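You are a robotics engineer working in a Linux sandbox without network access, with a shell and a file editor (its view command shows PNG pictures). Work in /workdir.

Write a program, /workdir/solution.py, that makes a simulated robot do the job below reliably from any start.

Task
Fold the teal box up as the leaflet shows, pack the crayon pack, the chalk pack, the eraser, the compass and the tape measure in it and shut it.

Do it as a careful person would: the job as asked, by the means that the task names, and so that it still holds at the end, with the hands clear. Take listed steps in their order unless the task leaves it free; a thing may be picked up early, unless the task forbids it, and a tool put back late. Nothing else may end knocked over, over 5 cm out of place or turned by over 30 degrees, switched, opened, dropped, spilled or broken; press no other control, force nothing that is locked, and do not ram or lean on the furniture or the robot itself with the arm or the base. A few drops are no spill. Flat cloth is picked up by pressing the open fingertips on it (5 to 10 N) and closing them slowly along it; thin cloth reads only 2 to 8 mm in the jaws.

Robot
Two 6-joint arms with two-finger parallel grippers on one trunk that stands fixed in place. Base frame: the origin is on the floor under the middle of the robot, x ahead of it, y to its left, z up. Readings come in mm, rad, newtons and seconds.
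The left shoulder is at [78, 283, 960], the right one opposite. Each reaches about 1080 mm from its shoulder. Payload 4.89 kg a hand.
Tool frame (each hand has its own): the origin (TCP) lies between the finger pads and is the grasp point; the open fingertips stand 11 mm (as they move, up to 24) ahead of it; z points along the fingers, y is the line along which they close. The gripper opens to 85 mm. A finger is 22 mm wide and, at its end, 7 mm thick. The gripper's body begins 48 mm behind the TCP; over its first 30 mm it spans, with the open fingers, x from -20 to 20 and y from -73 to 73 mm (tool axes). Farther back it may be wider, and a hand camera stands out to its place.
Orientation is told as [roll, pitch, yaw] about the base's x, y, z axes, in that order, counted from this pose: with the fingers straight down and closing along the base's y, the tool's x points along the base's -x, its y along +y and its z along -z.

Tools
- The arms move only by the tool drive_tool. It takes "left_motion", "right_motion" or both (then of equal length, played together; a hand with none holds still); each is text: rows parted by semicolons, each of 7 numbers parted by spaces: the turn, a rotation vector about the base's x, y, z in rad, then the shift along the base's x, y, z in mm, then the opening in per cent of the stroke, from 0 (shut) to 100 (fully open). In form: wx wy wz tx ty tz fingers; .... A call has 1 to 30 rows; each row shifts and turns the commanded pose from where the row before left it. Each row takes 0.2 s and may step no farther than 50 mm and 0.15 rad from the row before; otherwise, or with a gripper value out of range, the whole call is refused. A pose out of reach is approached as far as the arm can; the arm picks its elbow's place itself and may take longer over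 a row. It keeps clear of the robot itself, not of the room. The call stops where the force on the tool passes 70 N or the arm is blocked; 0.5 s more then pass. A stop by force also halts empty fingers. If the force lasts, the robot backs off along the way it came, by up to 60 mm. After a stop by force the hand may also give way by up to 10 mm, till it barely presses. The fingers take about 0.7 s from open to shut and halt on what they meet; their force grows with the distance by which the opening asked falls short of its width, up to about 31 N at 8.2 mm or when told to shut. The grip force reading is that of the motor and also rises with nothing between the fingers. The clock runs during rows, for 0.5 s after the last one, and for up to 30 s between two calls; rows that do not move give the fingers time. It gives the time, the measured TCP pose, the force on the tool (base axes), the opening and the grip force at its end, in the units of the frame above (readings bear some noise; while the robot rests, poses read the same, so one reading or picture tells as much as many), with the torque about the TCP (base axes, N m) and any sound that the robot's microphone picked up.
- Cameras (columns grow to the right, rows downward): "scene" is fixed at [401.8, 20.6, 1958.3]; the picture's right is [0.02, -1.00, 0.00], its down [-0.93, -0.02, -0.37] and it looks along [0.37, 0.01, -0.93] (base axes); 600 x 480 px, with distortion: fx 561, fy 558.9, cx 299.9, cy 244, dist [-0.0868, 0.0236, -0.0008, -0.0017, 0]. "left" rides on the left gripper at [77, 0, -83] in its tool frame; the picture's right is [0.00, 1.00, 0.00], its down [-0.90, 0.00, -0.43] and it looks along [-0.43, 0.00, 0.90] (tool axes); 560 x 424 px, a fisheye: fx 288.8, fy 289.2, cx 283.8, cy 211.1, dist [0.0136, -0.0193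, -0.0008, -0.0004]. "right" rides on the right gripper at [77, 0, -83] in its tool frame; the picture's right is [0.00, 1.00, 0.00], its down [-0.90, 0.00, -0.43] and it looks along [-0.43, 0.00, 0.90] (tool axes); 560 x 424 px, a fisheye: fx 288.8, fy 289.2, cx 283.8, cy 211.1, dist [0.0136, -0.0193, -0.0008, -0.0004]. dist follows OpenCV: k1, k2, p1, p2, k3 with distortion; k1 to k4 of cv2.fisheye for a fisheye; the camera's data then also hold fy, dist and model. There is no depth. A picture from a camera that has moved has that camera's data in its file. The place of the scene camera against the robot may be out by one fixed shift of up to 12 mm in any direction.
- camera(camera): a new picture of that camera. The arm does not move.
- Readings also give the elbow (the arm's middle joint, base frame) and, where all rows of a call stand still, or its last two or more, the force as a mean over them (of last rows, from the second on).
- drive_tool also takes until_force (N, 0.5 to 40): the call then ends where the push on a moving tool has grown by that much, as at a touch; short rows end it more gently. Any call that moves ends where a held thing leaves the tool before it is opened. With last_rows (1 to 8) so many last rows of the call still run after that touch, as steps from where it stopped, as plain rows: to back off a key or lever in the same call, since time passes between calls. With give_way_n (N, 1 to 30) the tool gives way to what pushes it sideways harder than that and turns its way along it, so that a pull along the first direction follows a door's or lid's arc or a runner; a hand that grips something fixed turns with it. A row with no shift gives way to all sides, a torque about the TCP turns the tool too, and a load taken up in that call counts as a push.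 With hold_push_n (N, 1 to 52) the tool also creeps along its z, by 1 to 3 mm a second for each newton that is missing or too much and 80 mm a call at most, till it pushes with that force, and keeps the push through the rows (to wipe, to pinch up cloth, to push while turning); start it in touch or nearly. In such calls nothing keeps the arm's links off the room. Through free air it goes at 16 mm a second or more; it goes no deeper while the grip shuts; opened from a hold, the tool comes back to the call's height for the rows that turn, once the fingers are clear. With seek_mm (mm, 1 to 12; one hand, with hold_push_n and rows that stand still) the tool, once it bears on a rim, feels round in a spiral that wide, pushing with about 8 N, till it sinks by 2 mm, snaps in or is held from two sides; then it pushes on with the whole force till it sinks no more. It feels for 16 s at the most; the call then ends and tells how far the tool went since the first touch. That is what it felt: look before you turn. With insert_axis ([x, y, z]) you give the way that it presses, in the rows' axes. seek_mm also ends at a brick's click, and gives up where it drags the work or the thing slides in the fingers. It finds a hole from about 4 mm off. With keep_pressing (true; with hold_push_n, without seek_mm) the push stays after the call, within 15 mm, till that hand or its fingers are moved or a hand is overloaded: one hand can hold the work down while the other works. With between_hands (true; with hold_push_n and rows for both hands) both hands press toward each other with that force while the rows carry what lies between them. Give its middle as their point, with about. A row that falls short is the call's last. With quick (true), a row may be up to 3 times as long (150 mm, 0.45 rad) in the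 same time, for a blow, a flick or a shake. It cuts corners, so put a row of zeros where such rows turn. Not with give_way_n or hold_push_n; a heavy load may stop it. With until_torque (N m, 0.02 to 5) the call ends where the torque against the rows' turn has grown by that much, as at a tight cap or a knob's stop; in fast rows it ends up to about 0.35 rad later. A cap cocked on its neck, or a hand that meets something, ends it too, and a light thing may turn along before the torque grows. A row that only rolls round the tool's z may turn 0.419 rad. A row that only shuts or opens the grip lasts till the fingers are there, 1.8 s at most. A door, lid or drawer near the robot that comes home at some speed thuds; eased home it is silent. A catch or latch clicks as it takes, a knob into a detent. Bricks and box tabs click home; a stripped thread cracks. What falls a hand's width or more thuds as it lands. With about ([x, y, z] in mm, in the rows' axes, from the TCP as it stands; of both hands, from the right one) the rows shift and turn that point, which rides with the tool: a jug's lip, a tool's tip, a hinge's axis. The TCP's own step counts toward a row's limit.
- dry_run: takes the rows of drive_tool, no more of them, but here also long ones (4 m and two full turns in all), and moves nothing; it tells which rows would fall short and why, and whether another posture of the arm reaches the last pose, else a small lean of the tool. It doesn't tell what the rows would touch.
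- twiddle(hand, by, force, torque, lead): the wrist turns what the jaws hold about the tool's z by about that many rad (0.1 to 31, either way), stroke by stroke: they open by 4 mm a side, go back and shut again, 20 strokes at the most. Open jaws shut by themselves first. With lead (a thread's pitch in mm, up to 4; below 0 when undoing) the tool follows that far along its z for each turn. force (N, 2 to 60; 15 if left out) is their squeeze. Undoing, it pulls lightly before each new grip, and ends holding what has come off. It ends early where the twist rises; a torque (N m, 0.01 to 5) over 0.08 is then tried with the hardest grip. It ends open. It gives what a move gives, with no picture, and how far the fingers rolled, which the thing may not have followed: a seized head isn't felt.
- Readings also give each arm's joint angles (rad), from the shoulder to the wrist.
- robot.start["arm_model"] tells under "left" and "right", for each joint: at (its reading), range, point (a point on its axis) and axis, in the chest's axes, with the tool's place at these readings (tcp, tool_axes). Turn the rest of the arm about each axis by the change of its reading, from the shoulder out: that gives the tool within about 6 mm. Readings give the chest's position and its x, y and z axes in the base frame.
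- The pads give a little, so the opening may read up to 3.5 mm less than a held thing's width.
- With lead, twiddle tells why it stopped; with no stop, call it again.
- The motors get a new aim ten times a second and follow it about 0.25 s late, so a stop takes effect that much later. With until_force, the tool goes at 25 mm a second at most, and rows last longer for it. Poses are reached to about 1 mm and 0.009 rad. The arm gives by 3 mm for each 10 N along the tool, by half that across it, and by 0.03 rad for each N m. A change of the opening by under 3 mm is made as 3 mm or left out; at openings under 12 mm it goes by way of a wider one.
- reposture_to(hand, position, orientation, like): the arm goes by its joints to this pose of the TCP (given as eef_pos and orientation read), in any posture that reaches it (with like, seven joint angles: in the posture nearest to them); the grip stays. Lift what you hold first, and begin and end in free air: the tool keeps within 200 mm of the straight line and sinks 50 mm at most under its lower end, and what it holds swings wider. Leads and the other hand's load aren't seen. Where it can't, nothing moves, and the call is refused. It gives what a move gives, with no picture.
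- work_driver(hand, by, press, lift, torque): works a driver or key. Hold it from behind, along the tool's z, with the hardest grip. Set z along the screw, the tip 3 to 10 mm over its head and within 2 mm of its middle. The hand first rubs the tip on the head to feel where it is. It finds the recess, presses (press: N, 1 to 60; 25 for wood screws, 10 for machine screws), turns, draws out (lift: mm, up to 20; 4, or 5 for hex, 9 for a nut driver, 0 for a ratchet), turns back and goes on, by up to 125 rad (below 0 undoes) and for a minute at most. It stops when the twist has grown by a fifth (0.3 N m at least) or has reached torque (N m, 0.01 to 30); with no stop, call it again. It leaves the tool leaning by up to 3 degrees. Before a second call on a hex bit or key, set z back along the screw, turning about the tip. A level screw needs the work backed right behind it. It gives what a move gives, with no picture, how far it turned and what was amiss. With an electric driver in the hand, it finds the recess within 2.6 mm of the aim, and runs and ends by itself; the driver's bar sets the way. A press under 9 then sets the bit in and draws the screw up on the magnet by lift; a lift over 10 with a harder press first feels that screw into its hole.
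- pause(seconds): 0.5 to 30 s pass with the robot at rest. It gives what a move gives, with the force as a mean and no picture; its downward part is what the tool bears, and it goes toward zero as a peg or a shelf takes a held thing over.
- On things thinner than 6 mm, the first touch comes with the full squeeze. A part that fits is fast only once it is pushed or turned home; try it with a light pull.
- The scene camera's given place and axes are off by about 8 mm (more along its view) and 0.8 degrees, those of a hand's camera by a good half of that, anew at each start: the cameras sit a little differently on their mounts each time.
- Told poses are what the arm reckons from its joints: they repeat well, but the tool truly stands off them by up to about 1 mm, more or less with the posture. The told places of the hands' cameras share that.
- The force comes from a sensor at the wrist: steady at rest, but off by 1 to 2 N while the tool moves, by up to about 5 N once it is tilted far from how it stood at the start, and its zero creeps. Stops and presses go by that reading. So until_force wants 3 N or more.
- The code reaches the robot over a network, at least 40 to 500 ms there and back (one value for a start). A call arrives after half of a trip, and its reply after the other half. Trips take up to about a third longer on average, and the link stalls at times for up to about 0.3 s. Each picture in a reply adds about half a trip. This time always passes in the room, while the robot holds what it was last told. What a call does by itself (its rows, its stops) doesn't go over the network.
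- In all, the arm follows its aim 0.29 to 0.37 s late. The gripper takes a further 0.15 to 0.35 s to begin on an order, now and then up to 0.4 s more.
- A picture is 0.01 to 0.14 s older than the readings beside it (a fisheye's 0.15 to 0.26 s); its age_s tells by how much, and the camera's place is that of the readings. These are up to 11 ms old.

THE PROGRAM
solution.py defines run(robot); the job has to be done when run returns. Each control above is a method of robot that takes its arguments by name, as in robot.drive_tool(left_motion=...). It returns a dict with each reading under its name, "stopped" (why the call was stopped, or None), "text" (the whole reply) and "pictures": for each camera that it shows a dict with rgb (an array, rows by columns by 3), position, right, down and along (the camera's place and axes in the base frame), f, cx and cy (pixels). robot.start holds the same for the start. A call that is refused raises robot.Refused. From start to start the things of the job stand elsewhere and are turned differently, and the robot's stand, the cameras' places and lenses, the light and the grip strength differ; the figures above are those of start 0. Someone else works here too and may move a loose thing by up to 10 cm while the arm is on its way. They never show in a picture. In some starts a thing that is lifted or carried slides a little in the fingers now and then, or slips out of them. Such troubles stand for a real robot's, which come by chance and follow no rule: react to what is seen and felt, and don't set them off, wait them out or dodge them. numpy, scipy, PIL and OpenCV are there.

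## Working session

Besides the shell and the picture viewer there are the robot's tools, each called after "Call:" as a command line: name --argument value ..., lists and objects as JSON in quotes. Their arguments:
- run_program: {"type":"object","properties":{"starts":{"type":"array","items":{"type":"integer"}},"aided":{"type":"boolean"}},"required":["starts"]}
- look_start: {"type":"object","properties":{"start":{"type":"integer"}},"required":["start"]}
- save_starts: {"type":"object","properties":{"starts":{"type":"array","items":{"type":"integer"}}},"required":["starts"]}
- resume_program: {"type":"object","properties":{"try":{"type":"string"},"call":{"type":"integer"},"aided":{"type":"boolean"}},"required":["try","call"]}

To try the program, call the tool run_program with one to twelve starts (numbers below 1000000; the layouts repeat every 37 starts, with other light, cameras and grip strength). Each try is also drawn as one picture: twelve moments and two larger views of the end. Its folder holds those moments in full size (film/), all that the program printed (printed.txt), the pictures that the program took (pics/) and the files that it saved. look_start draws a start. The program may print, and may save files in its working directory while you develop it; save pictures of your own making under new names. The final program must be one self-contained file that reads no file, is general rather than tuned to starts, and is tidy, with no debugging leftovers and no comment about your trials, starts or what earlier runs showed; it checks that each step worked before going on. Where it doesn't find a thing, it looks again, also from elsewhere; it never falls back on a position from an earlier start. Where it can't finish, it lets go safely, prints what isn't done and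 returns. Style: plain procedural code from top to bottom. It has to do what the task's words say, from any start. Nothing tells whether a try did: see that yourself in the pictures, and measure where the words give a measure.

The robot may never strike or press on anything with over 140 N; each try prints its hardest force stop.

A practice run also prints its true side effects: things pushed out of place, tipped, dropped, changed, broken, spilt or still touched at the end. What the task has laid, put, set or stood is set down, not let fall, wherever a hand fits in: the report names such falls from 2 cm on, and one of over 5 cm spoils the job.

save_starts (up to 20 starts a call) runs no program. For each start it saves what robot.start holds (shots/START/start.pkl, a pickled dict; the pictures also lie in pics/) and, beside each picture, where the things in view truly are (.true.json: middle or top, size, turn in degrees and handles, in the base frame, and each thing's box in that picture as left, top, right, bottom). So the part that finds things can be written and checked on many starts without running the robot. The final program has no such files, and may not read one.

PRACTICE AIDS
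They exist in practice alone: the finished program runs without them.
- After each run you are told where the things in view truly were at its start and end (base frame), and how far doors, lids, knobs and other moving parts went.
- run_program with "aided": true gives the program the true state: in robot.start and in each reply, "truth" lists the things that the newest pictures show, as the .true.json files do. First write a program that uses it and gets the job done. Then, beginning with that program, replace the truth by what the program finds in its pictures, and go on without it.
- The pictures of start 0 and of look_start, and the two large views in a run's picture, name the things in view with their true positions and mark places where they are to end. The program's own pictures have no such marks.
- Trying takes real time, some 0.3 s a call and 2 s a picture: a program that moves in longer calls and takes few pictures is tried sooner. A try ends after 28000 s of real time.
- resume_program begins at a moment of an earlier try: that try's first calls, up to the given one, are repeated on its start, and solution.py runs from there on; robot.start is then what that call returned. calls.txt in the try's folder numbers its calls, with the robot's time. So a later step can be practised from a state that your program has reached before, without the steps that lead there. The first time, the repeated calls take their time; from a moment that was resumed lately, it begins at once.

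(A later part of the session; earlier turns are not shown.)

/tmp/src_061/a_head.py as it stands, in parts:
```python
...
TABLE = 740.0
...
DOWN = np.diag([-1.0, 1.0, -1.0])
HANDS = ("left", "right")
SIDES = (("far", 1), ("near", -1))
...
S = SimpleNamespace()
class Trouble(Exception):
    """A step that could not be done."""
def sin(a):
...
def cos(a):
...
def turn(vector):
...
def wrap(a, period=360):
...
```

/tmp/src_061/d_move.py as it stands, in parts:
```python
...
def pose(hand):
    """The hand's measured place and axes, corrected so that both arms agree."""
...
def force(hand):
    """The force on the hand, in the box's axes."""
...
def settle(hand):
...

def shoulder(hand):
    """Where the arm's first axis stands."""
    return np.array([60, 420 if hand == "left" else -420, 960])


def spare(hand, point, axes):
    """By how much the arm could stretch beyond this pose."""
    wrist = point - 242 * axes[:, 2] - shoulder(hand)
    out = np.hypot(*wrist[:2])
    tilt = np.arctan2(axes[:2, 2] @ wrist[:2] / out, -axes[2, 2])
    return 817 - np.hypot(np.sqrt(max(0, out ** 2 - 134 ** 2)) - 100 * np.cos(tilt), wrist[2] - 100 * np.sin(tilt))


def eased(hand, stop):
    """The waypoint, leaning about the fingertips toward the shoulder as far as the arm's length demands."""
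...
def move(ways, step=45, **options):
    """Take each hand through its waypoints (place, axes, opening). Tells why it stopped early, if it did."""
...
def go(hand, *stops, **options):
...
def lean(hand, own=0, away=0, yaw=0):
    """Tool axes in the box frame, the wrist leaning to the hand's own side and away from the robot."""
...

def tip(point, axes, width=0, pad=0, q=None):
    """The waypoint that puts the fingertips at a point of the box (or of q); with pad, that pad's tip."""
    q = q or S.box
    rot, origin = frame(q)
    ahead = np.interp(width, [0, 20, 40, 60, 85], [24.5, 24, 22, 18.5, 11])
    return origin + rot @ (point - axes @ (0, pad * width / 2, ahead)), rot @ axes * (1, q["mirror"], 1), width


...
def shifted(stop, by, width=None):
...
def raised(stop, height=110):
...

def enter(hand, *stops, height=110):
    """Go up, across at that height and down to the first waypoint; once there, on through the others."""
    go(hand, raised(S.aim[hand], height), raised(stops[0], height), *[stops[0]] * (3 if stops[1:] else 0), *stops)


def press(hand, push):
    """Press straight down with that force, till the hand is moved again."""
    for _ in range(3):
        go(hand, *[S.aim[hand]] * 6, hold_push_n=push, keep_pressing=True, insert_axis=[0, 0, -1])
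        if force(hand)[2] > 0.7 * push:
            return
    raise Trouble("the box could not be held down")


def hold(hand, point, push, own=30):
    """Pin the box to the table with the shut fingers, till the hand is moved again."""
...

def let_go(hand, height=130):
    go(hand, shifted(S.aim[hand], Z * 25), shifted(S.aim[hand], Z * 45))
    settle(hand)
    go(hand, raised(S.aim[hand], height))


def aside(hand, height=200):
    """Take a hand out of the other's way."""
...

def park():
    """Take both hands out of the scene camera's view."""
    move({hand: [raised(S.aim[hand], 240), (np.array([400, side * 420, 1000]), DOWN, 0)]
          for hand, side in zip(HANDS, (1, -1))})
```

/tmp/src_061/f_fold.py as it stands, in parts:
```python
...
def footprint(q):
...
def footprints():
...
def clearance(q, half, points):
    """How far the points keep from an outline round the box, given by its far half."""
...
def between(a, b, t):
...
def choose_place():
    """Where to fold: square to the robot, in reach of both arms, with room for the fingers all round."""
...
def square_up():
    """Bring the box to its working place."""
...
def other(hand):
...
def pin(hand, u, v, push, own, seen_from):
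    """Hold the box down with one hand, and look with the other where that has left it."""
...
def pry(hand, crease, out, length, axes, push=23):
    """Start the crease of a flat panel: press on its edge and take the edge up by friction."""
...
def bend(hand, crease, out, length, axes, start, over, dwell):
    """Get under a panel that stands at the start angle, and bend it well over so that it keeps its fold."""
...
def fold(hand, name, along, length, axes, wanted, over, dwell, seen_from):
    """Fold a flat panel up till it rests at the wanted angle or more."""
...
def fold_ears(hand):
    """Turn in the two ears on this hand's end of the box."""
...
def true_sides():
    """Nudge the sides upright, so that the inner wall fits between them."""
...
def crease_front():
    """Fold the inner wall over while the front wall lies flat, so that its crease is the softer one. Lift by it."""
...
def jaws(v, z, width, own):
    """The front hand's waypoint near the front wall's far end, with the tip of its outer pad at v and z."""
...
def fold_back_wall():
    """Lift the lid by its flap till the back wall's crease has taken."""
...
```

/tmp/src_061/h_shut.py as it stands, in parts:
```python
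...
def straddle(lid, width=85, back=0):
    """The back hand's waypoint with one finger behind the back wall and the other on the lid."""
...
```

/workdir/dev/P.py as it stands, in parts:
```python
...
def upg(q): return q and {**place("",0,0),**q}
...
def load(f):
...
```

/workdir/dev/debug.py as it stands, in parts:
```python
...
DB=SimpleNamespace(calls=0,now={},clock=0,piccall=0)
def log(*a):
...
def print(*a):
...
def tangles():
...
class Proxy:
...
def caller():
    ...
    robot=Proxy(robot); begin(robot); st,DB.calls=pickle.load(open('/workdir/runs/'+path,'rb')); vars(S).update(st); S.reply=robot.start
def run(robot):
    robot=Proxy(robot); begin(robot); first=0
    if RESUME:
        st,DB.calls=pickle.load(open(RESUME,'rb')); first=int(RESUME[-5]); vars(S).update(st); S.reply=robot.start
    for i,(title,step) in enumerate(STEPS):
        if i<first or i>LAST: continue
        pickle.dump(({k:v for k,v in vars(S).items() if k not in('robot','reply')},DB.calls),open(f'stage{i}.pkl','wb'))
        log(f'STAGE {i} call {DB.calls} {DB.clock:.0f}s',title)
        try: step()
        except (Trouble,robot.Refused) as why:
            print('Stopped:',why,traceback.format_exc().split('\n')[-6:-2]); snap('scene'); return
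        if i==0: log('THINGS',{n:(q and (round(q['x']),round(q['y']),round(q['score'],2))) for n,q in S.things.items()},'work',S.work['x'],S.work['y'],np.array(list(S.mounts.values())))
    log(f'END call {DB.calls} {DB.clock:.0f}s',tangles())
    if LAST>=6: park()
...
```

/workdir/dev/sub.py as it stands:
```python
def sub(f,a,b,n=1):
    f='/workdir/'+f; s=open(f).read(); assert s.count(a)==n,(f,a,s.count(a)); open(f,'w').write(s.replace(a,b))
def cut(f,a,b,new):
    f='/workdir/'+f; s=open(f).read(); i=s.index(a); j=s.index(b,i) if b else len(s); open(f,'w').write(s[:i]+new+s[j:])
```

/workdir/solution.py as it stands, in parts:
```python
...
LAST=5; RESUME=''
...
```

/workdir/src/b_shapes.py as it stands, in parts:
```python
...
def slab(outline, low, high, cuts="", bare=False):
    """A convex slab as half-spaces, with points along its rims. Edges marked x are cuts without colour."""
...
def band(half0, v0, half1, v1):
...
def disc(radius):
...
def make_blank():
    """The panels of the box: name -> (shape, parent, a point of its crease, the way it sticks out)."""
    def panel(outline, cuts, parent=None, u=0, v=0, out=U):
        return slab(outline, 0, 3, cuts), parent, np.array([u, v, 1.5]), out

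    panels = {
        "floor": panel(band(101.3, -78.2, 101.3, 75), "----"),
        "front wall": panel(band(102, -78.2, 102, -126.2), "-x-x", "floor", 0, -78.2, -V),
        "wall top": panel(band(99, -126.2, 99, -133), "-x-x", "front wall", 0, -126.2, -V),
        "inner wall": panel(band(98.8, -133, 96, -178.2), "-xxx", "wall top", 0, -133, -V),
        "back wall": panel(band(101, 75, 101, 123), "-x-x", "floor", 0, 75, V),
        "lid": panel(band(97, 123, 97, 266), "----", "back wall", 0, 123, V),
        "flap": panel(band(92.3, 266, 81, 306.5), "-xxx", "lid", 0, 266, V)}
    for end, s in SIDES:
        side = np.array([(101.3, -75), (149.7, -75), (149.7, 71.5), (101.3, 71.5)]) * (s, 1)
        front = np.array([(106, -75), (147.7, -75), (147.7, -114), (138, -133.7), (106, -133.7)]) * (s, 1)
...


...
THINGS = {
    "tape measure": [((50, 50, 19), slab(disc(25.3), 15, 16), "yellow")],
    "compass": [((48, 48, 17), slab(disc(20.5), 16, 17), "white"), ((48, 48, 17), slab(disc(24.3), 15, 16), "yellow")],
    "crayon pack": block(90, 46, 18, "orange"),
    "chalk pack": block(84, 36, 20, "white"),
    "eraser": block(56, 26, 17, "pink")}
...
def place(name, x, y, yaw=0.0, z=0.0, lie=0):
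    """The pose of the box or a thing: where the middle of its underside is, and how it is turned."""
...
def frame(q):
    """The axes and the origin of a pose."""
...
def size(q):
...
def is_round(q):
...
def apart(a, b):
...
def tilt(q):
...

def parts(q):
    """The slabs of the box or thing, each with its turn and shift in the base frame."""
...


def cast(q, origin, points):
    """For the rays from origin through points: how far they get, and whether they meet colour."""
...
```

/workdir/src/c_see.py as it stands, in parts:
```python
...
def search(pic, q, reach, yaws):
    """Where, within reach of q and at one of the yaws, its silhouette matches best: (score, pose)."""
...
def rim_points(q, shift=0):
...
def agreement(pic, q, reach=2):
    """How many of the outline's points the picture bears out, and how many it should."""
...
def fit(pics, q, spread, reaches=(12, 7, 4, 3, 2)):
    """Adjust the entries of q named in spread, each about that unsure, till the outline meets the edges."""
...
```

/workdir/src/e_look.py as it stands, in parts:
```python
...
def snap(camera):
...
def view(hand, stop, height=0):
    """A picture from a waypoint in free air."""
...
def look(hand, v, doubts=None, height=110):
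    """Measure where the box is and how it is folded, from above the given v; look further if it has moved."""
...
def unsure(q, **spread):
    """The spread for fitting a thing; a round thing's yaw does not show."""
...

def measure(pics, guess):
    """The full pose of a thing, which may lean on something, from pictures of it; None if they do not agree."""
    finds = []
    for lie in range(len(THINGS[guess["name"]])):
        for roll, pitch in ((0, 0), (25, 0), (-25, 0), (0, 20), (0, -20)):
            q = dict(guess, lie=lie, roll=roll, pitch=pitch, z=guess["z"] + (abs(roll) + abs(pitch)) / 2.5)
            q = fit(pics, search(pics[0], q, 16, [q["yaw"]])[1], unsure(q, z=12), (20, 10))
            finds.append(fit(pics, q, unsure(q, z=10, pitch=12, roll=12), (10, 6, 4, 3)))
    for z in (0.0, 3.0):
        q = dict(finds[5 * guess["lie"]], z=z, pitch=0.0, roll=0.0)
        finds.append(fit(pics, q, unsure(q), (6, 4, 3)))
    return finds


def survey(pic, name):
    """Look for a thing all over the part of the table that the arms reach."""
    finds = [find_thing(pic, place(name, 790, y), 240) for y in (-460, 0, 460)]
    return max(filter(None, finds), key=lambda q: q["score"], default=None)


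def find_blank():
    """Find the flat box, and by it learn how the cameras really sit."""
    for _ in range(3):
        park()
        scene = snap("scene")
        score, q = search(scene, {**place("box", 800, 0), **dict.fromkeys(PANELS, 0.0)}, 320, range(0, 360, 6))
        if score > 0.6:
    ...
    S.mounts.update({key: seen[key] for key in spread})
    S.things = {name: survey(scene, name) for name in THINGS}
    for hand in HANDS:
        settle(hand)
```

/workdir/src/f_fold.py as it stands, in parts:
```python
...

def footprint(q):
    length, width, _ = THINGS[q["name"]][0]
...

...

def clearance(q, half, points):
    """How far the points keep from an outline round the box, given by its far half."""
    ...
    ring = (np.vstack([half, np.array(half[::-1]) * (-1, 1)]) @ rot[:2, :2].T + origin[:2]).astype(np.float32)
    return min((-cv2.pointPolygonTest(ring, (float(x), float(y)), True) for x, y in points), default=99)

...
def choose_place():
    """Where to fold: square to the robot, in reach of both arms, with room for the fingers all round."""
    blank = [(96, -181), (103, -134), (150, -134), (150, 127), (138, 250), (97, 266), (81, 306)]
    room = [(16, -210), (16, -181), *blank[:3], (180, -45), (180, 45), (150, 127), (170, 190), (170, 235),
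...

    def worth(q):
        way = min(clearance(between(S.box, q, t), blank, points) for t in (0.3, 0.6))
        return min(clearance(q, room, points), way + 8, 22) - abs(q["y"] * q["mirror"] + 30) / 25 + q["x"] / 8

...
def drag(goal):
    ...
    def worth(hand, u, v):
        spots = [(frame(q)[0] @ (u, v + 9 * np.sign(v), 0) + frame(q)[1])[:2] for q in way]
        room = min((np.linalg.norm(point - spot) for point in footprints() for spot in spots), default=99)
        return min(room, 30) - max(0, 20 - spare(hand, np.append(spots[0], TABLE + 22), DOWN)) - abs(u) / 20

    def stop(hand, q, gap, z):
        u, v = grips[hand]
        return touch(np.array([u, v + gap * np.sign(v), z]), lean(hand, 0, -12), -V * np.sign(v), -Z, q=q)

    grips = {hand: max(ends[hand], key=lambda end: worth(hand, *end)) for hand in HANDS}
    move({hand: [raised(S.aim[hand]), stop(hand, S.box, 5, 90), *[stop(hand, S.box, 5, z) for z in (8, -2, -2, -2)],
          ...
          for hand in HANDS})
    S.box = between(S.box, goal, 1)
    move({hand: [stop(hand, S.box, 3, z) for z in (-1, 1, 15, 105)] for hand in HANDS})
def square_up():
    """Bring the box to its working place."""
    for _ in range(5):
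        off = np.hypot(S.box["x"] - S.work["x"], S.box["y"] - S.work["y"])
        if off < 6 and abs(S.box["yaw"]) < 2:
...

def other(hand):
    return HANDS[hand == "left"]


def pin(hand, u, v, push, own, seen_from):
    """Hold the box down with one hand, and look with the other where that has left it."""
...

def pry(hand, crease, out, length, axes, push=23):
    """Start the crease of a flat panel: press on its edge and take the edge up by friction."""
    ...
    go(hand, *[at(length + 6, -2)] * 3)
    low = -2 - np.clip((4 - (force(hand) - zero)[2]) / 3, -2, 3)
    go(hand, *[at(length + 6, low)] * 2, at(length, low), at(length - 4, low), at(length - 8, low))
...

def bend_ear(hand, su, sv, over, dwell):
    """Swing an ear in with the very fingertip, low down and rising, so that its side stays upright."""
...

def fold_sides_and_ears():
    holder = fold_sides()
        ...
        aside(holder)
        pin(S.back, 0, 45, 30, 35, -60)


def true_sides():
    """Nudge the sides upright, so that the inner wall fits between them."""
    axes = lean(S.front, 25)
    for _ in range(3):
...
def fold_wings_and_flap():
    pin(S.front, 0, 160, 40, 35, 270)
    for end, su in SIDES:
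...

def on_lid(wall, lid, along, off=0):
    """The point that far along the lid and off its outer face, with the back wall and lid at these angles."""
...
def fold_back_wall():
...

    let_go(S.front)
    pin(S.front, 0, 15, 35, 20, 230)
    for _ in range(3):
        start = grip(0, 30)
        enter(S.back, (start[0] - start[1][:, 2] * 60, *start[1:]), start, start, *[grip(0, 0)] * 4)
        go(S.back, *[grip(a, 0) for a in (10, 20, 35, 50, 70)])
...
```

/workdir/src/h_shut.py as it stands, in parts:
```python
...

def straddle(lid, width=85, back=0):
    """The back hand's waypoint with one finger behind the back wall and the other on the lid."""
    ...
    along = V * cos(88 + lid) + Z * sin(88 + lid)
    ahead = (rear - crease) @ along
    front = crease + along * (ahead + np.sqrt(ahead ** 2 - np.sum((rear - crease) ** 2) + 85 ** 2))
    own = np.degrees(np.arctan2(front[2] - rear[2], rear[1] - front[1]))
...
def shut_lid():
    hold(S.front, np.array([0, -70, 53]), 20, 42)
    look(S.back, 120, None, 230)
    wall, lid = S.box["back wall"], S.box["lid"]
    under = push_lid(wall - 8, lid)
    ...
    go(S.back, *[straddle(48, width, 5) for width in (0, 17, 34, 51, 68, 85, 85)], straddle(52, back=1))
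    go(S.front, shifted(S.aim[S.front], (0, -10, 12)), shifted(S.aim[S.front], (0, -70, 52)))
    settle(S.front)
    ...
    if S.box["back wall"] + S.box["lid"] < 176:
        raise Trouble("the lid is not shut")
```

View /workdir/v/a.png

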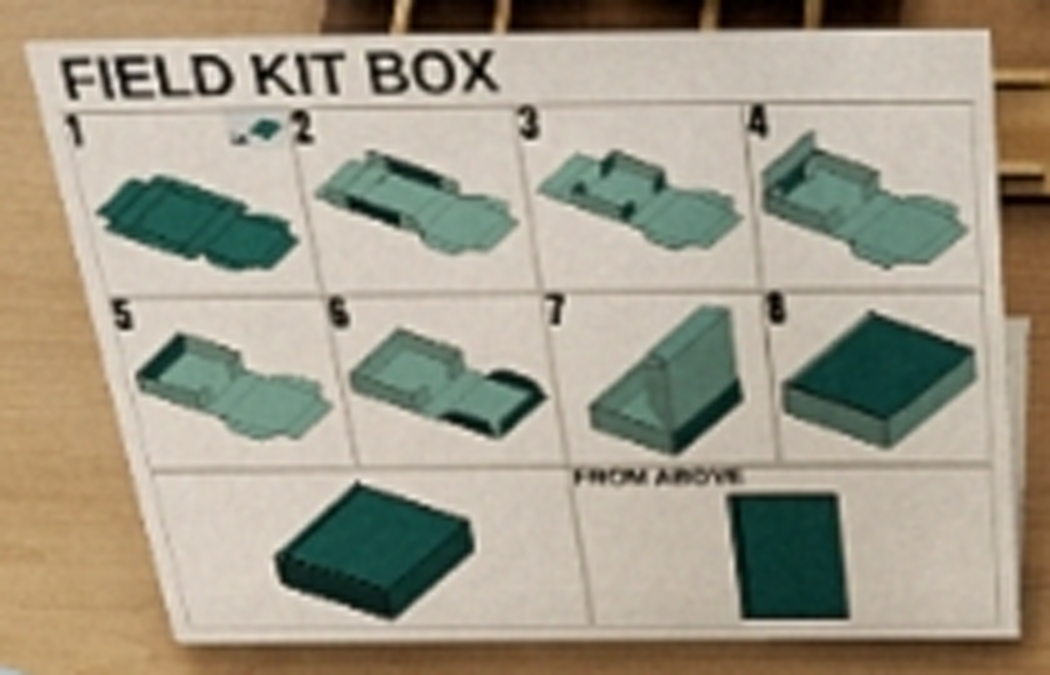

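```bash
cd /workdir; mv dev/extra.py dev/extra_old_drop.py; cat > src/g_pack.py <<'E'
# ---------------------------------------------------------------- packing

# Where in the box each thing goes, lengthwise along u.
BERTHS = {"tape measure": (43, -29), "compass": (44, 34), "crayon pack": (-39, 41), "chalk pack": (-37, -11),
          "eraser": (-30, -47)}


def berth(q, du=0, dv=0, turned=0):
    rot, origin = frame(S.box)
    u, v = BERTHS[q["name"]]
    x, y, _ = origin + rot @ (u * S.flip + du, v + dv, 0)
    return place(q["name"], x, y, S.box["yaw"] + turned, 3.0, q["lie"])


def slack(q):
    """How far a thing keeps inside the space that the lid, its wings and its flap will leave."""
    rot, origin = frame(S.box)
    u, v, z = ((body(q) - origin) @ rot).T
    return np.min([90 - abs(u), v + 63, 71 - v, 50 - z])


def inside(q):
    return q is not None and slack(q) > -2


def gap(q, points):
    """How far a thing that lies level keeps from the points."""
    rot, origin = frame(q)
    x, y, _ = abs((points - origin) @ rot).T
    length, width, _ = size(q)
    return (np.hypot(x, y) - length / 2 if is_round(q) else np.maximum(x - length / 2, y - width / 2)).min(initial=99)


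def obstacles(but=None):
    return np.vstack([rim_points(S.box), bodies(but)])


def room(stop, points):
    """How far the gripper, with its camera, keeps from the points at a waypoint."""
    x, y, z = ((points - stop[0]) @ stop[1]).T
    up = 22 - z
    half = np.interp(up, [32, 38, 95, 105], [11, 20, 20, 45])
    wide = stop[2] / 2 + np.interp(up, [0, 25, 38, 45, 72], [7, 11, 21, 28, 42])
    return np.max([abs(y) - wide, -x - half, x - half - 65 * (up > 85), -up], axis=0).min()


def skyline(a, b, but=None):
    """The height of the tallest obstacle near the way between two places."""
    points = obstacles(but)
    near = np.linalg.norm(points[:, None, :2] - np.linspace(a[:2], b[:2], 15), axis=2).min(1) < 90
    return points[near, 2].max(initial=TABLE + 20) - TABLE


def alike(q):
    """The poses in which a thing lies just as it does in this one."""
    turns = [Rotation.from_matrix(frame(q)[0] @ turn(Z * a)) for a in range(0, 360, 15 if is_round(q) else 180)]
    return [{**q, **dict(zip(("yaw", "pitch", "roll"), r.as_euler("ZYX", degrees=True)))} for r in turns]


def grips(q):
    """The ways to grip a thing: turned on it, off its middle, leaning, and how far above its underside."""
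    length = size(q)[0]
    ways = [(0, 0)]
    if not is_round(q):
        ways += [(0, share * length) for share in (-0.18, -0.09, 0.09, 0.18)] + [(90, 0)] * (length < 70)
    return [(across, off, pitch, rise) for across, off in ways for pitch in range(-30, 31, 6) for rise in (2, 7, 11)]


def holding(q, grip, play=0):
    """The waypoint at which the jaws stand round a thing, with that much play."""
    across, off, pitch, rise = grip
    width, z = size(q)[0 if across else 1], max(rise, size(q)[2] - 22) + 11 * abs(sin(pitch))
    return *tip((off, 0, z), turn(Z * across) @ turn(V * pitch) @ DOWN, width, q=q)[:2], width + play


def ease(hand, q, grip, points):
    """How well a grip suits, by room, reach and the turn of the wrist. Below 0 it can't be done."""
    stop = point, axes, width = holding(q, grip, 6)
    lowest = point[2] - TABLE + axes[2, 2] * ahead(width - 6) - abs(axes[2, :2]) @ (11, width / 2 + 7)
    free, reach, turned = room(stop, points), spare(hand, point, axes), abs(twist(hand, stop))
    barred = free < 0 or reach < -50 or lowest < min(3, q["z"]) + 0.5
    return 11 + min(free, 8) + min(reach - 15, 0) / 8 - turned / 90 - 20 * barred - 99 * (turned > 135)


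def easiest(hand, poses, grip, points):
    return max(((ease(hand, q, grip, points), q) for q in poses), key=lambda pair: pair[0])


def choose_way(q, goal):
    """The hand, the thing's pose and the grip that suit it here and at the goal; None if there is no room."""
    points, here, there, ways = obstacles(q["name"]), alike(q), alike(goal), []
    for hand in HANDS:
        for grip in grips(q):
            start, seen = easiest(hand, here, grip, points)
            if start > 0:
                cost = abs(grip[1]) / 7 + abs(grip[2]) / 12 + grip[3] / 2 + q["y"] * (hand == "right") / 100
                ways.append((start + easiest(hand, there, grip, points)[0] - cost, (hand, seen, grip)))
    return max(ways, key=lambda way: way[0], default=(0, None))[1]


def spot_in_box(hand, q, grip):
    """The best free spot at the thing's berth, or elsewhere in the box if that is taken; None if there is none."""
    rest, points = bodies(q["name"]), obstacles(q["name"])
    steps, turns = [0, 2, 4, 7, 11], [0]
    if gap(berth(q), rest) < -8:
        steps, turns = [0, 6, 12, 20, 30, 40, 50, 60, 72, 84], [0] if is_round(q) else [0, 90]
    steps += [-step for step in steps[1:]]
    spots = []
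    for spot in (berth(q, du, dv, turned) for du in steps for dv in steps for turned in turns):
        margins = np.array([slack(spot), gap(spot, rest)])
        if margins.min() > 0:
            fits, spot = easiest(hand, alike(spot), grip, points)
            if fits > 0:
                spots.append((min(fits, 13) + np.minimum(margins, 3).sum() - apart(spot, berth(q)) / 3, spot))
    return max(spots, key=lambda spot: spot[0], default=(0, None))[1]


def spot_on_table(hand, q, grip):
    """A free spot well away from the box, within the stretch of the table on which the things lay."""
    def worth(spot):
        away = min(gap(spot, rest), clearance(S.box, ELBOW_ROOM, body(spot)), 35)
        return away - apart(spot, q) / 50 + min(spare(hand, frame(spot)[1] + Z * 25, DOWN), 0) / 4

    rest = bodies(q["name"])
    xs, ys = np.linspace(*S.stretch, 24).T
    spot = max((place(q["name"], x, y, lie=q["lie"]) for x in xs[1::4] for y in ys), key=worth)
    return easiest(hand, alike(spot), grip, obstacles(q["name"]))[1]


def inspect(guess):
    """Look for a thing round a place, and measure it from straight above; None if it is not there."""
    hand = HANDS[bool(guess["y"] < 0)]
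    park(other(hand))
    above = np.array([guess["x"], guess["y"], TABLE + 205])
    q = find_thing(view(hand, (above, DOWN, 0), 150), guess, 140)
    if q is None:
        return None
    axes = turn(Z * (80 if hand == "left" else -80)) @ DOWN
    above = np.array([q["x"], q["y"], TABLE]) - 62 * axes[:, 0]
    above[2] += max(115, skyline(above, frame(q)[1]) + 60)
    return measure([view(hand, (above + side * axes[:, 1], axes, 0)) for side in (-25, 25)], q)


def take_stock(name=None):
    """Look over the whole table for the named thing and for all that are not in the box."""
    park()
    scene = snap("scene")
    for each, q in S.things.items():
        if each == name or not inside(q):
            S.things[each] = survey(scene, each) or q


def locate(name):
    """Find a thing where it was last seen, or else where the scene camera shows it, or else anywhere."""
    q = S.things[name] and inspect(S.things[name])
    if not q:
        take_stock(name)
        for guess in filter(None, [S.things[name], *(place(name, 800, y) for y in range(-500, 501, 200))]):
            q = inspect(guess)
            if q:
                break
        else:
            raise Trouble(f"the {name} was not found")
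    S.things[name] = q
    return q


def held(hand, q, grip):
    return abs(S.reply[hand + "_opening"] - holding(q, grip)[2]) < 5


def pick(hand, q, grip):
    """Grip a thing. Tells whether it is in the jaws."""
    park(other(hand))
    play = 6 + np.clip(2 * room(holding(q, grip, 6), obstacles(q["name"])) - 2, 0, 8)
    stop = eased(hand, holding(q, grip, play))
    travel(hand, backed(stop, 70), skyline(S.aim[hand][0], stop[0]) + 60)
    go(hand, *[backed(stop, 55)] * 3)
    if not go(hand, stop, until_force=8):
        go(hand, *[(*stop[:2], 0)] * 3)
        if held(hand, q, grip):
            return True
        go(hand, stop)
    go(hand, backed(S.aim[hand], 70))
    return False


def put(hand, q, grip, goal):
    """Carry what the hand holds to the goal and set it down. It stays in the hand if the box has no room for it."""
    point, axes, width = holding(goal, grip)
    hang = max(holding(p, grip)[0][2] - body(p)[:, 2].min() for p in (q, goal))
    S.carrying = True
    travel(hand, (point, axes, 0), skyline(S.aim[hand][0], point, q["name"]) + hang + 20, step=30)
    if held(hand, q, grip):
        go(hand, (point - Z * 5, axes, 0), until_force=5)
    S.carrying = False
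    at = pose(hand)[0]
    if not held(hand, q, grip):
        S.things[q["name"]] = place(q["name"], *at[:2])
        return False
    if at[2] > point[2] + 12 and inside(goal):
        return False
    S.things[q["name"]] = goal
    go(hand, *[(*S.aim[hand][:2], max(width, S.reply[hand + "_opening"]) + 6)] * 2)
    go(hand, backed(S.aim[hand], 60))
    return True


def check_box(hand):
    """Look into the box; the names of the things that lie in it where they were left."""
    park(other(hand))
    pic, names = look(hand, 0), []
    for name, left in S.things.items():
        q = inside(left) and find_thing(pic, left, 20)
        if q and inside(q) and apart(q, left) < 8:
            names.append(name)
            S.things[name] = left if tilt(left) else q
    return names


def pack(name):
    """Put a thing in the box. If it has been moved, slips or does not fit in, find it and take it up again."""
    for _ in range(9):
        q = locate(name)
        way = choose_way(q, berth(q))
        if inside(q) and (way is None or (name in S.laid and not tilt(q) and apart(q, berth(q)) < 12)):
            return
        if way is None:
            raise Trouble(f"there is no room for the fingers round the {name}")
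        hand, q, grip = way
        spot = spot_in_box(hand, q, grip)
        S.laid.discard(name)
        if not pick(hand, q, grip):
            take_stock()
        elif spot and put(hand, q, grip, spot):
            S.laid.add(name)
        elif held(hand, q, grip):
            put(hand, q, grip, spot_on_table(hand, q, grip))
        if name in check_box(hand) and name in S.laid:
            return
    raise Trouble(f"the {name} could not be put in the box")


def pack_all():
    S.flip = -1 if S.work["y"] > 0 else 1
    for _ in range(3):
        there = check_box(S.front)
        missing = [name for name in BERTHS if name not in there or name not in S.laid]
        if not missing:
            return
        for name in missing:
            pack(name)
    check_box(S.front)


def clear_away():
    """Move any thing that has come to lie too near the box back to the side."""
    for name in list(THINGS) * 2:
        q = S.things[name]
        if q and clearance(S.box, ELBOW_ROOM, body(q)) < 2:
            q = locate(name)
            way = choose_way(q, q)
            if way and pick(*way):
                put(*way, spot_on_table(*way))
    park()


E
cat > src/i_run.py <<'E'
# ---------------------------------------------------------------- the job

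def lay_out():
    find_blank()
    S.work = choose_place()
    square_up()


EARS = [f"{end} {which} ear" for end, _ in SIDES for which in ("front", "back")]

# Each step, the folds that are in doubt after it has gone wrong, and the v from which they are best seen.
STEPS = [("finding the box and sliding it into reach", lay_out, None, None),
         ("folding the sides", fold_sides, ["far side", "near side"], -20),
         ("folding the ears", fold_all_ears, EARS, -20),
         ("rolling the front wall over", fold_front, ["front wall", "wall top", "inner wall"], -90),
         ("folding the lid's wings and flap", fold_wings_and_flap, ["far wing", "near wing", "flap"], 270),
         ("packing", pack_all, [], 0),
         ("shutting the lid", shut_lid, ["back wall", "lid", "flap"], 120)]


def withdraw():
    """Set down what is held, let go and take the hands away; the one that holds the box down goes last."""
    S.carrying = False
    for hand in sorted(HANDS, key=lambda hand: hand == S.holder):
        try:
            settle(hand)
            point, axes, asked = S.aim[hand]
            opening = S.reply[hand + "_opening"]
            if asked == 0 and opening > 12:
                go(hand, (np.append(point[:2], TABLE + 15), axes, 0), until_force=5)
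            if asked == 0 and opening > 1.5:
                go(hand, *[(*S.aim[hand][:2], min(85, opening + 12))] * 3)
            go(hand, backed(S.aim[hand], 40), step=8)
            park(hand)
        except (Trouble, S.robot.Refused) as why:
            print(f"The {hand} hand did not come away freely: {why}.")
    S.holder = None


def regroup(step, folds, v):
    """After a step has gone wrong, see how things stand and make room for another try."""
    if step is not lay_out:
        take_stock()
        look(S.front if v < 50 else S.back, v, {name: range(-32, 116, 4) for name in folds}, 200)
        if step not in (pack_all, shut_lid):
            clear_away()


def begin(robot):
    S.robot, S.reply, S.mounts, S.clicks, S.carrying, S.holder = robot, robot.start, {}, 0, False, None
    S.box, S.things, S.laid = place("box", 0, 0), dict.fromkeys(THINGS), set()
    S.aim = {hand: (*pose(hand), 85) for hand in HANDS}


def manage(title, step, folds, v):
    """Do a step, in up to three tries. Tells whether it is done."""
    for attempt in range(3):
        try:
            if attempt:
                regroup(step, folds, v)
            step()
            return True
        except (Trouble, S.robot.Refused) as why:
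            print(f"Trouble in {title}: {why}.")
            withdraw()
    return False


def run(robot):
    begin(robot)
    for number, step in enumerate(STEPS):
        if not manage(*step):
            print("Not done:", "; ".join(title for title, *_ in STEPS[number:]))
            return
    print("The box is folded, packed and shut.")
E
cd dev; python3 - <<'E'
from sub import *
f='src/b_shapes.py'
sub(f,'''        "flap": panel(''','''        "label": (slab(band(87, 131, 87, 255), -0.2, 0.1, bare=True), "lid", Z, U),
        "flap": panel(''')
sub(f,'''def parts(q):''','''def body(q):
    """Points all over the underside and the top of a thing."""
    length, width, height = size(q)
    flat = [(a * length / 8, b * width / 4) for a in range(-4, 5) for b in range(-2, 3)]
    if is_round(q):
        flat = [*disc(length / 2), *disc(length / 4)[::4]]
    rot, origin = frame(q)
    return np.array([(x, y, z) for z in (0, height) for x, y in flat]) @ rot.T + origin


def bodies(but=None):
    return np.vstack([np.zeros((0, 3)), *(body(q) for name, q in S.things.items() if q and name != but)])


def parts(q):''')
f='src/d_move.py'
sub(f,'''def shoulder(hand):''','''def other(hand):
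    return HANDS[hand == "left"]


def shoulder(hand):''')
sub(f,'''def spare(hand''','''def heading(vector):
    return np.degrees(np.arctan2(vector[1], vector[0]))


def twist(hand, stop):
    """How far the wrist is turned at a waypoint."""
    return wrap(heading(-stop[1][:, 0]) - heading(stop[0] - shoulder(hand)))


def spare(hand''')
sub(f,'''    tilt = np.arctan2(axes[:2, 2] @ wrist[:2] / out, -axes[2, 2])
    return 817 - np.hypot(np.sqrt(max(0, out ** 2 - 134 ** 2)) - 100 * np.cos(tilt), wrist[2] - 100 * np.sin(tilt))''',
'''    slant = np.arctan2(axes[:2, 2] @ wrist[:2] / out, -axes[2, 2])
    return 817 - np.hypot(np.sqrt(max(0, out ** 2 - 134 ** 2)) - 100 * np.cos(slant), wrist[2] - 100 * np.sin(slant))''')
sub(f,'''def tip(point''','''def ahead(width):
    """How far the fingertips stand ahead of the TCP at an opening."""
    return np.interp(width, [0, 20, 40, 60, 85], [24.5, 24, 22, 18.5, 11])


def tip(point''')
sub(f,'''    ahead = np.interp(width, [0, 20, 40, 60, 85], [24.5, 24, 22, 18.5, 11])
    return origin + rot @ (point - axes @ (0, pad * width / 2, ahead)), rot''','''    return origin + rot @ (point - axes @ (0, pad * width / 2, ahead(width))), rot''')
cut(f,'def enter(','def press(','''def backed(stop, by):
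    return stop[0] - stop[1][:, 2] * by, *stop[1:]


def travel(hand, stop, height, step=45):
    """Go up and across to above a waypoint, turning the wrist the way round that it can."""
    start, end = raised(shifted(S.aim[hand], Z * 20), height), raised(stop, height)
    spin = np.diff([twist(hand, p) + heading(p[0] - shoulder(hand)) for p in (start, end)])[0]
    middle = (start[0] + end[0]) / 2, turn(Z * spin / 2) @ start[1], end[2]
    go(hand, shifted(S.aim[hand], Z * 20), start, middle, end, end, step=step)


def feel_down(stops):
    """Lower hands to their waypoints, slowly from the height at which a loose thing could be in the way."""
    low = max(TABLE + 28 - backed(stop, -ahead(stop[2]))[0][2] for stop in stops.values())
    if low > 0:
        move({hand: [shifted(stop, Z * low)] * 2 for hand, stop in stops.items()})
        if move({hand: [stop] for hand, stop in stops.items()}, until_force=12):
            raise Trouble("something lies in the way")


def enter(hand, first, *stops, height=110):
    """Go up, across at that height and down to the first waypoint; once there, on through the others."""
    go(hand, raised(S.aim[hand], height), raised(first, height))
    feel_down({hand: first})
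    go(hand, *[first] * (4 if stops else 1), *stops)


''')
sub(f,'''        if force(hand)[2] > 0.7 * push:
            return''','''        if force(hand)[2] > 0.7 * push:
            S.holder = hand
            return''')
sub(f,'''def let_go(hand, height=130):
''','''def let_go(hand, height=130):
    S.holder = None
''')
cut(f,'def park(',None,'''def park(*hands):
    """Take these hands, or both, well out of the way and out of the scene camera's view."""
    homes = {hand: np.array([400, shoulder(hand)[1], 1000]) for hand in hands or HANDS}
    ways = {hand: [raised(S.aim[hand], 240), (home, DOWN, 0)]
            for hand, home in homes.items() if np.linalg.norm(S.aim[hand][0] - home) > 5}
    if ways:
        move(ways)


''')
f='src/e_look.py'
cut(f,'def measure(','def survey(','''def measure(pics, guess):
    """The full pose of a thing, which may lean on something, from pictures of it; None if they do not agree."""
    def share(q):
        found, expected = np.sum([agreement(pic, q) for pic in pics], 0)
        return found / (expected + 4)

    finds = []
    for lie in range(len(THINGS[guess["name"]])):
        for roll, pitch in ((0, 0), (25, 0), (-25, 0), (0, 20), (0, -20)):
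            q = dict(guess, lie=lie, roll=roll, pitch=pitch, z=guess["z"] + (abs(roll) + abs(pitch)) / 2.5)
            q = fit(pics, search(pics[0], q, 16, [q["yaw"]])[1], unsure(q, z=12), (20, 10))
            finds.append(fit(pics, q, unsure(q, z=10, pitch=12, roll=12), (10, 6, 4, 3)))
    q = max(finds, key=share)
    under = frame(q)[1]
    ground = 3.0 * np.isfinite(cast(S.box, under + Z * 300, under[None])[0][0])
    level = fit(pics, dict(q, z=ground, pitch=0.0, roll=0.0), unsure(q), (6, 4, 3))
    if (tilt(q) < 8 and abs(q["z"] - ground) < 4.5) or share(level) > share(q) - 0.03:
        q = level
    return q if share(q) > 0.5 else None


''')
sub(f,'''    for _ in range(3):
        park()
        scene = snap("scene")
''','''    S.mounts = {}
    for _ in range(3):
        park()
        scene = snap("scene")
''')
sub(f,'''    S.things = {name: survey(scene, name) for name in THINGS}
''','''    for name in THINGS:
        S.things[name] = survey(scene, name)
    places = np.array([(each["x"], each["y"]) for each in (q, *S.things.values()) if each])
    S.stretch = places.min(0), places.max(0)
''')
f='src/f_fold.py'
cut(f,'def footprint(','def clearance(','''# The far half of the flat box's outline, and of the room that the fingers need round it.
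BLANK = [(96, -181), (103, -134), (150, -134), (150, 127), (138, 250), (97, 266), (81, 306)]
ELBOW_ROOM = [(16, -210), (16, -181), *BLANK[:3], (180, -45), (180, 45), (150, 127), (170, 190), (170, 235),
              *BLANK[4:], (16, 306), (16, 338)]


''')
sub(f,'''for x, y in points), default=99)''','''for x, y, _ in points), default=99)''')
cut(f,'    blank = [(96','    def worth(q)','''    points = bodies()

''')
sub(f,'between(S.box, q, t), blank,','between(S.box, q, t), BLANK,'); sub(f,'clearance(q, room, points)','clearance(q, ELBOW_ROOM, points)')
sub(f,'''        room = min((np.linalg.norm(point - spot) for point in footprints() for spot in spots), default=99)
        return min(room, 30) -''','''        free = np.linalg.norm(bodies()[:, None, :2] - spots, axis=2).min(initial=30)
        return free -''')
sub(f,'u, v = grips[hand]','u, v = chosen[hand]')
cut(f,'    grips = {hand','    S.box = between','''    chosen = {hand: max(ends[hand], key=lambda end: worth(hand, *end)) for hand in HANDS}
    move({hand: [raised(S.aim[hand]), stop(hand, S.box, 5, 90)] for hand in HANDS})
    feel_down({hand: stop(hand, S.box, 5, 6) for hand in HANDS})
    move({hand: [*[stop(hand, S.box, 5, -2)] * 3, stop(hand, S.box, 0, -2),
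                 *[stop(hand, q, -3.5, -2) for q in (way[0], *way, goal, goal)]] for hand in HANDS})
''')
cut(f,'def other(','def pry(','''def pin(hand, point, push, own, seen_from):
    """Hold the box down with one hand, and look with the other where that has left it."""
    for _ in range(3):
        before = S.box
        hold(hand, np.array(point), push, own)
        look(other(hand), seen_from, None, skyline(S.aim[other(hand)][0], frame(S.box)[1]) + 60)
        if apart(S.box, before) < (15 if point[2] < 10 else 5):
            return
        let_go(hand)
        look(other(hand), seen_from)
        if S.box["inner wall"] < 5:
            square_up()
    raise Trouble("the box does not stay in place")


def pin_floor(hand):
    """Have this hand hold the box's floor down, unless it does so already."""
    if S.holder == other(hand):
        let_go(other(hand))
        aside(other(hand))
    if S.holder is None and hand == S.front:
        pin(hand, (0, -15, 3), 25, 30, 120)
    elif S.holder is None:
        pin(hand, (0, 45, 3), 30, 35, -60)


''')
sub(f,'skyline(S.aim[other(hand)][0], frame(S.box)[1]) + 60','max(110, rim_points(S.box)[:, 2].max() - TABLE + 60)')
sub(f,'def pry(hand, crease, out, length, axes, push=23):','def pry(hand, crease, out, length, axes, deepest, push=23):')
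sub(f,'low = -2 - np.clip((4 - (force(hand) - zero)[2]) / 3, -2, 3)','low = max(deepest, min(0, -2 - (4 - (force(hand) - zero)[2]) / 3))')
cut(f,'''    for _ in range(5):
        if S.box[name] < 12''','def bend_ear','''    # Beyond the table's edge a fingertip finds no support, so later tries keep it from going deep.
    for deepest in (-5, -0.5, 0.3, -1.2, -5):
        if S.box[name] >= wanted:
            return
        if S.box[name] < 12:
            pry(hand, crease, out, length, axes, deepest)
            S.box[name] = 22.0
            look(hand, seen_from)
            S.box[name] = 22.0
        elif S.box[name] > wanted - 20:
            over, dwell = min(over + 4, 170), dwell * 1.5
        bend(hand, crease, out, length, axes, S.box[name], over, dwell)
        S.box[name] = wanted + 4.0
        look(hand, seen_from, {name: range(0, 112, 4), **{n: range(-36, 1, 4) for n in ears}})
    if S.box[name] < wanted:
        raise Trouble(f"the {name} does not keep its fold")


def fold_sides():
    worker = S.front if S.box["y"] * S.box["mirror"] < 10 else S.back
    v, seen_from = (-15, -60) if worker == S.front else (15, 120)
    pin(other(worker), (-10, -v, 3), 45, 30, seen_from)
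    for end, su in SIDES:
        fold(worker, end + " side", V * v, 48.5, lean(worker, 25), 83, 158 + 2 * su, 10, seen_from)


''')
cut(f,'def fold_sides_and_ears','def true_sides','''def fold_all_ears():
    first = S.holder or S.front
    for holder in (first, other(first)):
        pin_floor(holder)
        fold_ears(other(holder))


''')
sub(f,'''    true_sides()
    crease_front()
''','''    pin_floor(S.back)
    true_sides()
    if S.box["front wall"] <= 8:
        crease_front()
''')
sub(f,'        pin(S.back, 0, 45, 30, 35, -60)\n        true_sides()','        pin_floor(S.back)\n        true_sides()')
sub(f,'pin(S.front, 0, 160, 40, 35, 270)','pin(S.front, (0, 160, 3), 40, 35, 270)')
s=open('/workdir/'+f).read(); i=s.index('def on_lid'); tail=s[i:]
open('/workdir/'+f,'w').write(s[:i].rstrip('\n')+'\n    let_go(S.front)\n\n\n')
g='src/h_shut.py'
sub(g,'def straddle(',tail+'def straddle(')
sub(g,'''    let_go(S.front)
    pin(S.front, 0, 15, 35, 20, 230)
''','')
sub(g,'''            let_go(S.front)
            return''','            return')
sub(g,"enter(S.back, (start[0] - start[1][:, 2] * 60, *start[1:]), start","enter(S.back, backed(start, 60), start")
sub(g,'''    hold(S.front, np.array([0, -70, 53]), 20, 42)
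    look(S.back, 120, None, 230)
''','''    park(S.back)
    pin(S.front, (0, -70, 53), 35, 42, 180)
    if S.box["back wall"] + S.box["lid"] <= 15:
        fold_back_wall()
''')
sub(g,'''    ahead = (rear - crease) @ along
    front = crease + along * (ahead + np.sqrt(ahead ** 2''','''    foot = (rear - crease) @ along
    front = crease + along * (foot + np.sqrt(foot ** 2''')
sub(g,'''        raise Trouble("the lid is not shut")
''','''        raise Trouble("the lid is not shut")
    park()
''')
sub(g,'''    go(S.front, shifted(S.aim[S.front], (0, -10, 12))''','''    S.holder = None
    go(S.front, shifted(S.aim[S.front], (0, -10, 12))''')
f='dev/debug.py'
cut(f,'def run(robot)',None,'''def state(): return {k:v for k,v in vars(S).items() if k not in('robot','reply')}
def tthing(q):
    t=DB.now.get(q['name'])
    if not t: return ''
    R,o=frame(q); c=o+R[:,2]*size(q)[2]/2; e=np.array(t['centre'])-c
    return f"err({e[0]:.1f},{e[1]:.1f},{e[2]:.1f},{0 if is_round(q) else wrap(t['yaw']-q['yaw'],180):.0f}) T{t.get('tilt')}"
def sthing(q):
    if not q: return 'None'
    R,o=frame(S.box); u,v,z=(frame(q)[1]-o)@R
    return f"{q['name'][:6]}({u:.0f},{v:.0f},{z:.0f} y{q['yaw']:.0f} t{tilt(q):.0f} l{q['lie']})"
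_withdraw=withdraw
def withdraw():
    log('WITHDRAW',[l.strip() for l in traceback.format_exc().split('\\n') if 'line' in l][-4:]); snap('scene'); _withdraw()
def run(robot):
    robot=Proxy(robot); begin(robot); first=0
    if RESUME:
        st,DB.calls=pickle.load(open(RESUME,'rb')); first=int(RESUME[-5]); vars(S).update(st); S.reply=robot.start
    for i,step in enumerate(STEPS):
        if i<first or i>LAST: continue
        pickle.dump((state(),DB.calls),open(f'stage{i}.pkl','wb'))
        log(f'STAGE {i} call {DB.calls} {DB.clock:.0f}s',step[0])
        if not manage(*step): print('Not done',step[0]); return
        if i==0: log('THINGS',{n:(q and (round(q['x']),round(q['y']),round(q['score'],2))) for n,q in S.things.items()},'work',S.work['x'],S.work['y'],np.array(list(S.mounts.values())))
    log(f'END call {DB.calls} {DB.clock:.0f}s',tangles())
_find_thing=find_thing
def find_thing(pic,guess,reach):
    q=_find_thing(pic,guess,reach)
    if pic['camera']!='scene' and (reach>20 or not q): log(f"FIND {DB.piccall} {DB.clock:.0f}s {caller()} {guess['name']}",q and f"{sthing(q)} s{q['score']:.2f} {tthing(q)}")
    return q
_measure=measure
def measure(pics,guess):
    q=_measure(pics,guess)
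    pickle.dump(([{k:v for k,v in p.items() if k not in('like','chroma','hidden')} for p in pics],guess,q,state(),DB.now),open(f'meas_{DB.piccall:03d}.pkl','wb'))
    log(f"MEAS {DB.piccall}",sthing(q),q and tthing(q),q and [agreement(p,q) for p in pics]); return q
_choose_way=choose_way
def choose_way(q,goal):
    w=_choose_way(q,goal); log('WAY',w and (w[0],np.array(w[2]),f"e{ease(w[0],w[1],w[2],obstacles(q['name'])):.1f} tw{twist(w[0],holding(w[1],w[2])):.0f}")); return w
_put=put
def put(hand,q,grip,goal):
    e=ease(hand,goal,grip,obstacles(q['name'])); r=_put(hand,q,grip,goal); log('PUT',sthing(goal),f'e{e:.1f}',r,'o',S.reply[hand+'_opening']); return r
_check_box=check_box
def check_box(hand):
    r=_check_box(hand); log('CHECK',*[sthing(S.things[n])+tthing(S.things[n]) for n in r]); return r
''')
E
cd ..; dev/b 9; awk 'length>120{print FILENAME": "FNR": "length}' src/*.py
```

```text
src/d_move.py: 67: 124
src/f_fold.py: 238: 127
```

```bash
cd /workdir; cat > /tmp/c.py <<'E'
exec(open('/workdir/dev/P.py').read())
for run in sorted(glob.glob('/workdir/runs/06[01]_*/stage4.pkl')):
    st,_=pickle.load(open(run,'rb')); vars(S).update(st); S.box=upg(dict(S.box,label=0.)); S.things={k:upg(v) for k,v in S.things.items()}
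    S.flip=-1 if S.work['y']>0 else 1
    places=np.array([(e['x'],e['y']) for e in (S.box,*S.things.values()) if e]); S.stretch=places.min(0),places.max(0)
    out=[]; t0=time.time()
    for name in BERTHS:
        q=S.things[name]
        if not q: out.append('none'); continue
        w=choose_way(q,berth(q))
        if not w: out.append('NOWAY'); continue
        sp=spot_in_box(*w); R,o=frame(S.box)
        pts=obstacles(name)
        out.append(f"{w[0][0]}{np.array(w[2]).round().astype(int)} e{ease(*w,pts):.0f}/"+(f"{ease(w[0],sp,w[2],pts):.0f} r{room(holding(sp,w[2],6),pts):.0f} d{apart(sp,berth(q)):.0f}" if sp else 'RELAY'))
        if name=='eraser': t=spot_on_table(*w); out.append(str(((frame(t)[1]-o)@R).round()[:2]))
        S.things[name]=sp or berth(q)
    print(run[14:25],round(S.box['x']),round(S.box['y']),' | '.join(out),f'{time.time()-t0:.0f}s')
E
python3 /tmp/c.py
```

```text
060_start17 781 -122 r[  0   0 -18   2] e19/18 r10 d0 | r[  0   0 -18   2] e19/19 r11 d0 | l[ 0 16  0 11] e19/19 r10 d0 | l[ 0  0 -6 11] e18/12 r2 d2 | r[90  0  0  2] e19/14 r3 d0 | [ -69. -258.] 1s
060_start2/ 761 -81 r[  0   0 -18   2] e19/18 r10 d0 | r[  0   0 -18   2] e19/19 r10 d0 | l[ 0 16  0 11] e16/19 r10 d0 | l[ 0  0 -6 11] e18/12 r2 d2 | r[90  0  0  2] e19/14 r3 d0 | [   1. -278.] 2s
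060_start5/ 772 -36 r[  0   0 -18   2] e19/18 r11 d0 | r[  0   0 -12   2] e19/19 r8 d0 | l[ 0 16  0 11] e19/19 r10 d0 | l[ 0  0 -6 11] e18/13 r2 d2 | r[90  0  0  2] e18/14 r3 d0 | [ -32. -336.] 2s
060_start9/ 782 10 r[ 0  0 18  2] e19/19 r9 d0 | r[  0   0 -18   2] e19/18 r9 d0 | l[  0 -16   0  11] e18/19 r10 d0 | l[ 0  0  6 11] e18/13 r2 d2 | r[90  0  0  2] e19/14 r3 d0 | [  58. -342.] 2s
061_start0/ 785 -17 r[  0   0 -18   2] e19/18 r10 d0 | r[  0   0 -18   2] e19/19 r10 d0 | l[ 0 16  0 11] e19/19 r10 d0 | l[ 0  0 -6 11] e19/13 r2 d2 | r[90  0  0  2] e18/14 r3 d0 | [ 120. -251.] 2s
061_start1/ 767 129 r[  0   0 -18   2] e19/18 r8 d0 | r[ 0  0 18  2] e19/17 r8 d0 | l[  0 -16   0  11] e18/19 r10 d0 | l[ 0  0  6 11] e19/13 r2 d2 | r[90  0 -6  2] e18/11 r3 d0 | [122. 362.] 2s
061_start10 778 60 r[ 0  0 18  2] e18/19 r10 d0 | r[  0   0 -18   2] e19/18 r10 d0 | l[  0 -16   0  11] e19/19 r10 d0 | l[ 0  0  6 11] e19/13 r2 d2 | r[90  0  0  2] e19/14 r3 d0 | [ -59. -280.] 2s
061_start11 772 -34 r[  0   0 -18   2] e19/18 r11 d0 | r[  0   0 -12   2] e19/18 r8 d0 | l[ 0 16  0 11] e18/19 r10 d0 | l[ 0  0 -6 11] e19/13 r2 d2 | r[90  0  0  2] e18/14 r3 d0 | [  -7. -265.] 2s
061_start12 770 -86 r[  0   0 -18   2] e19/18 r11 d0 | r[  0   0 -12   2] e19/19 r8 d0 | l[ 0 16  0 11] e19/19 r10 d0 | l[ 0  0 -6 11] e18/12 r2 d2 | r[90  0  0  2] e18/14 r3 d0 | [  78. -337.] 2s
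061_start13 777 -84 r[  0   0 -18   2] e19/18 r10 d0 | r[  0   0 -18   2] e19/19 r10 d0 | l[ 0 16  0 11] e18/19 r10 d0 | l[ 0  0 -6 11] e18/13 r2 d2 | r[90  0  0  2] e18/14 r3 d0 | [  30. -313.] 2s
061_start14 761 109 none | r[  0   0 -18   2] e19/18 r10 d0 | l[  0 -16   0  11] e18/19 r10 d0 | l[ 0  0  6 11] e18/13 r2 d2 | r[90  0  0  2] e18/14 r3 d0 | [ -29. -269.] 1s
061_start3/ 783 -51 r[  0   0 -18   2] e19/18 r11 d0 | r[  0   0 -12   2] e19/18 r8 d0 | l[ 0 16  0 11] e19/19 r10 d0 | l[ 0  0 -6 11] e18/13 r2 d2 | r[90  0  0  2] e18/14 r3 d0 | [ 114. -288.] 2s
061_start4/ 781 -31 r[  0   0 -18   2] e19/18 r11 d0 | r[  0   0 -12   2] e19/18 r8 d0 | l[ 0 16  0 11] e19/19 r10 d0 | l[ 0  0 -6 11] e19/13 r2 d2 | r[90  0  0  2] e19/14 r3 d0 | [ -61. -288.] 2s
061_start7/ 780 47 r[ 0  0 18  2] e19/19 r9 d0 | r[  0   0 -18   2] e19/18 r9 d0 | l[  0 -16   0  11] e18/19 r10 d0 | l[ 0  0  6 11] e18/13 r2 d2 | r[90  0  0  2] e19/14 r3 d0 | [  -0. -288.] 2s
061_start8/ 781 28 r[ 0  0 18  2] e19/19 r9 d0 | r[  0   0 -18   2] e19/18 r9 d0 | l[  0 -16   0  11] e19/19 r10 d0 | l[ 0  0  6 11] e19/13 r2 d2 | r[90  0  0  2] e19/14 r3 d0 | [ 115. -251.] 2s
```

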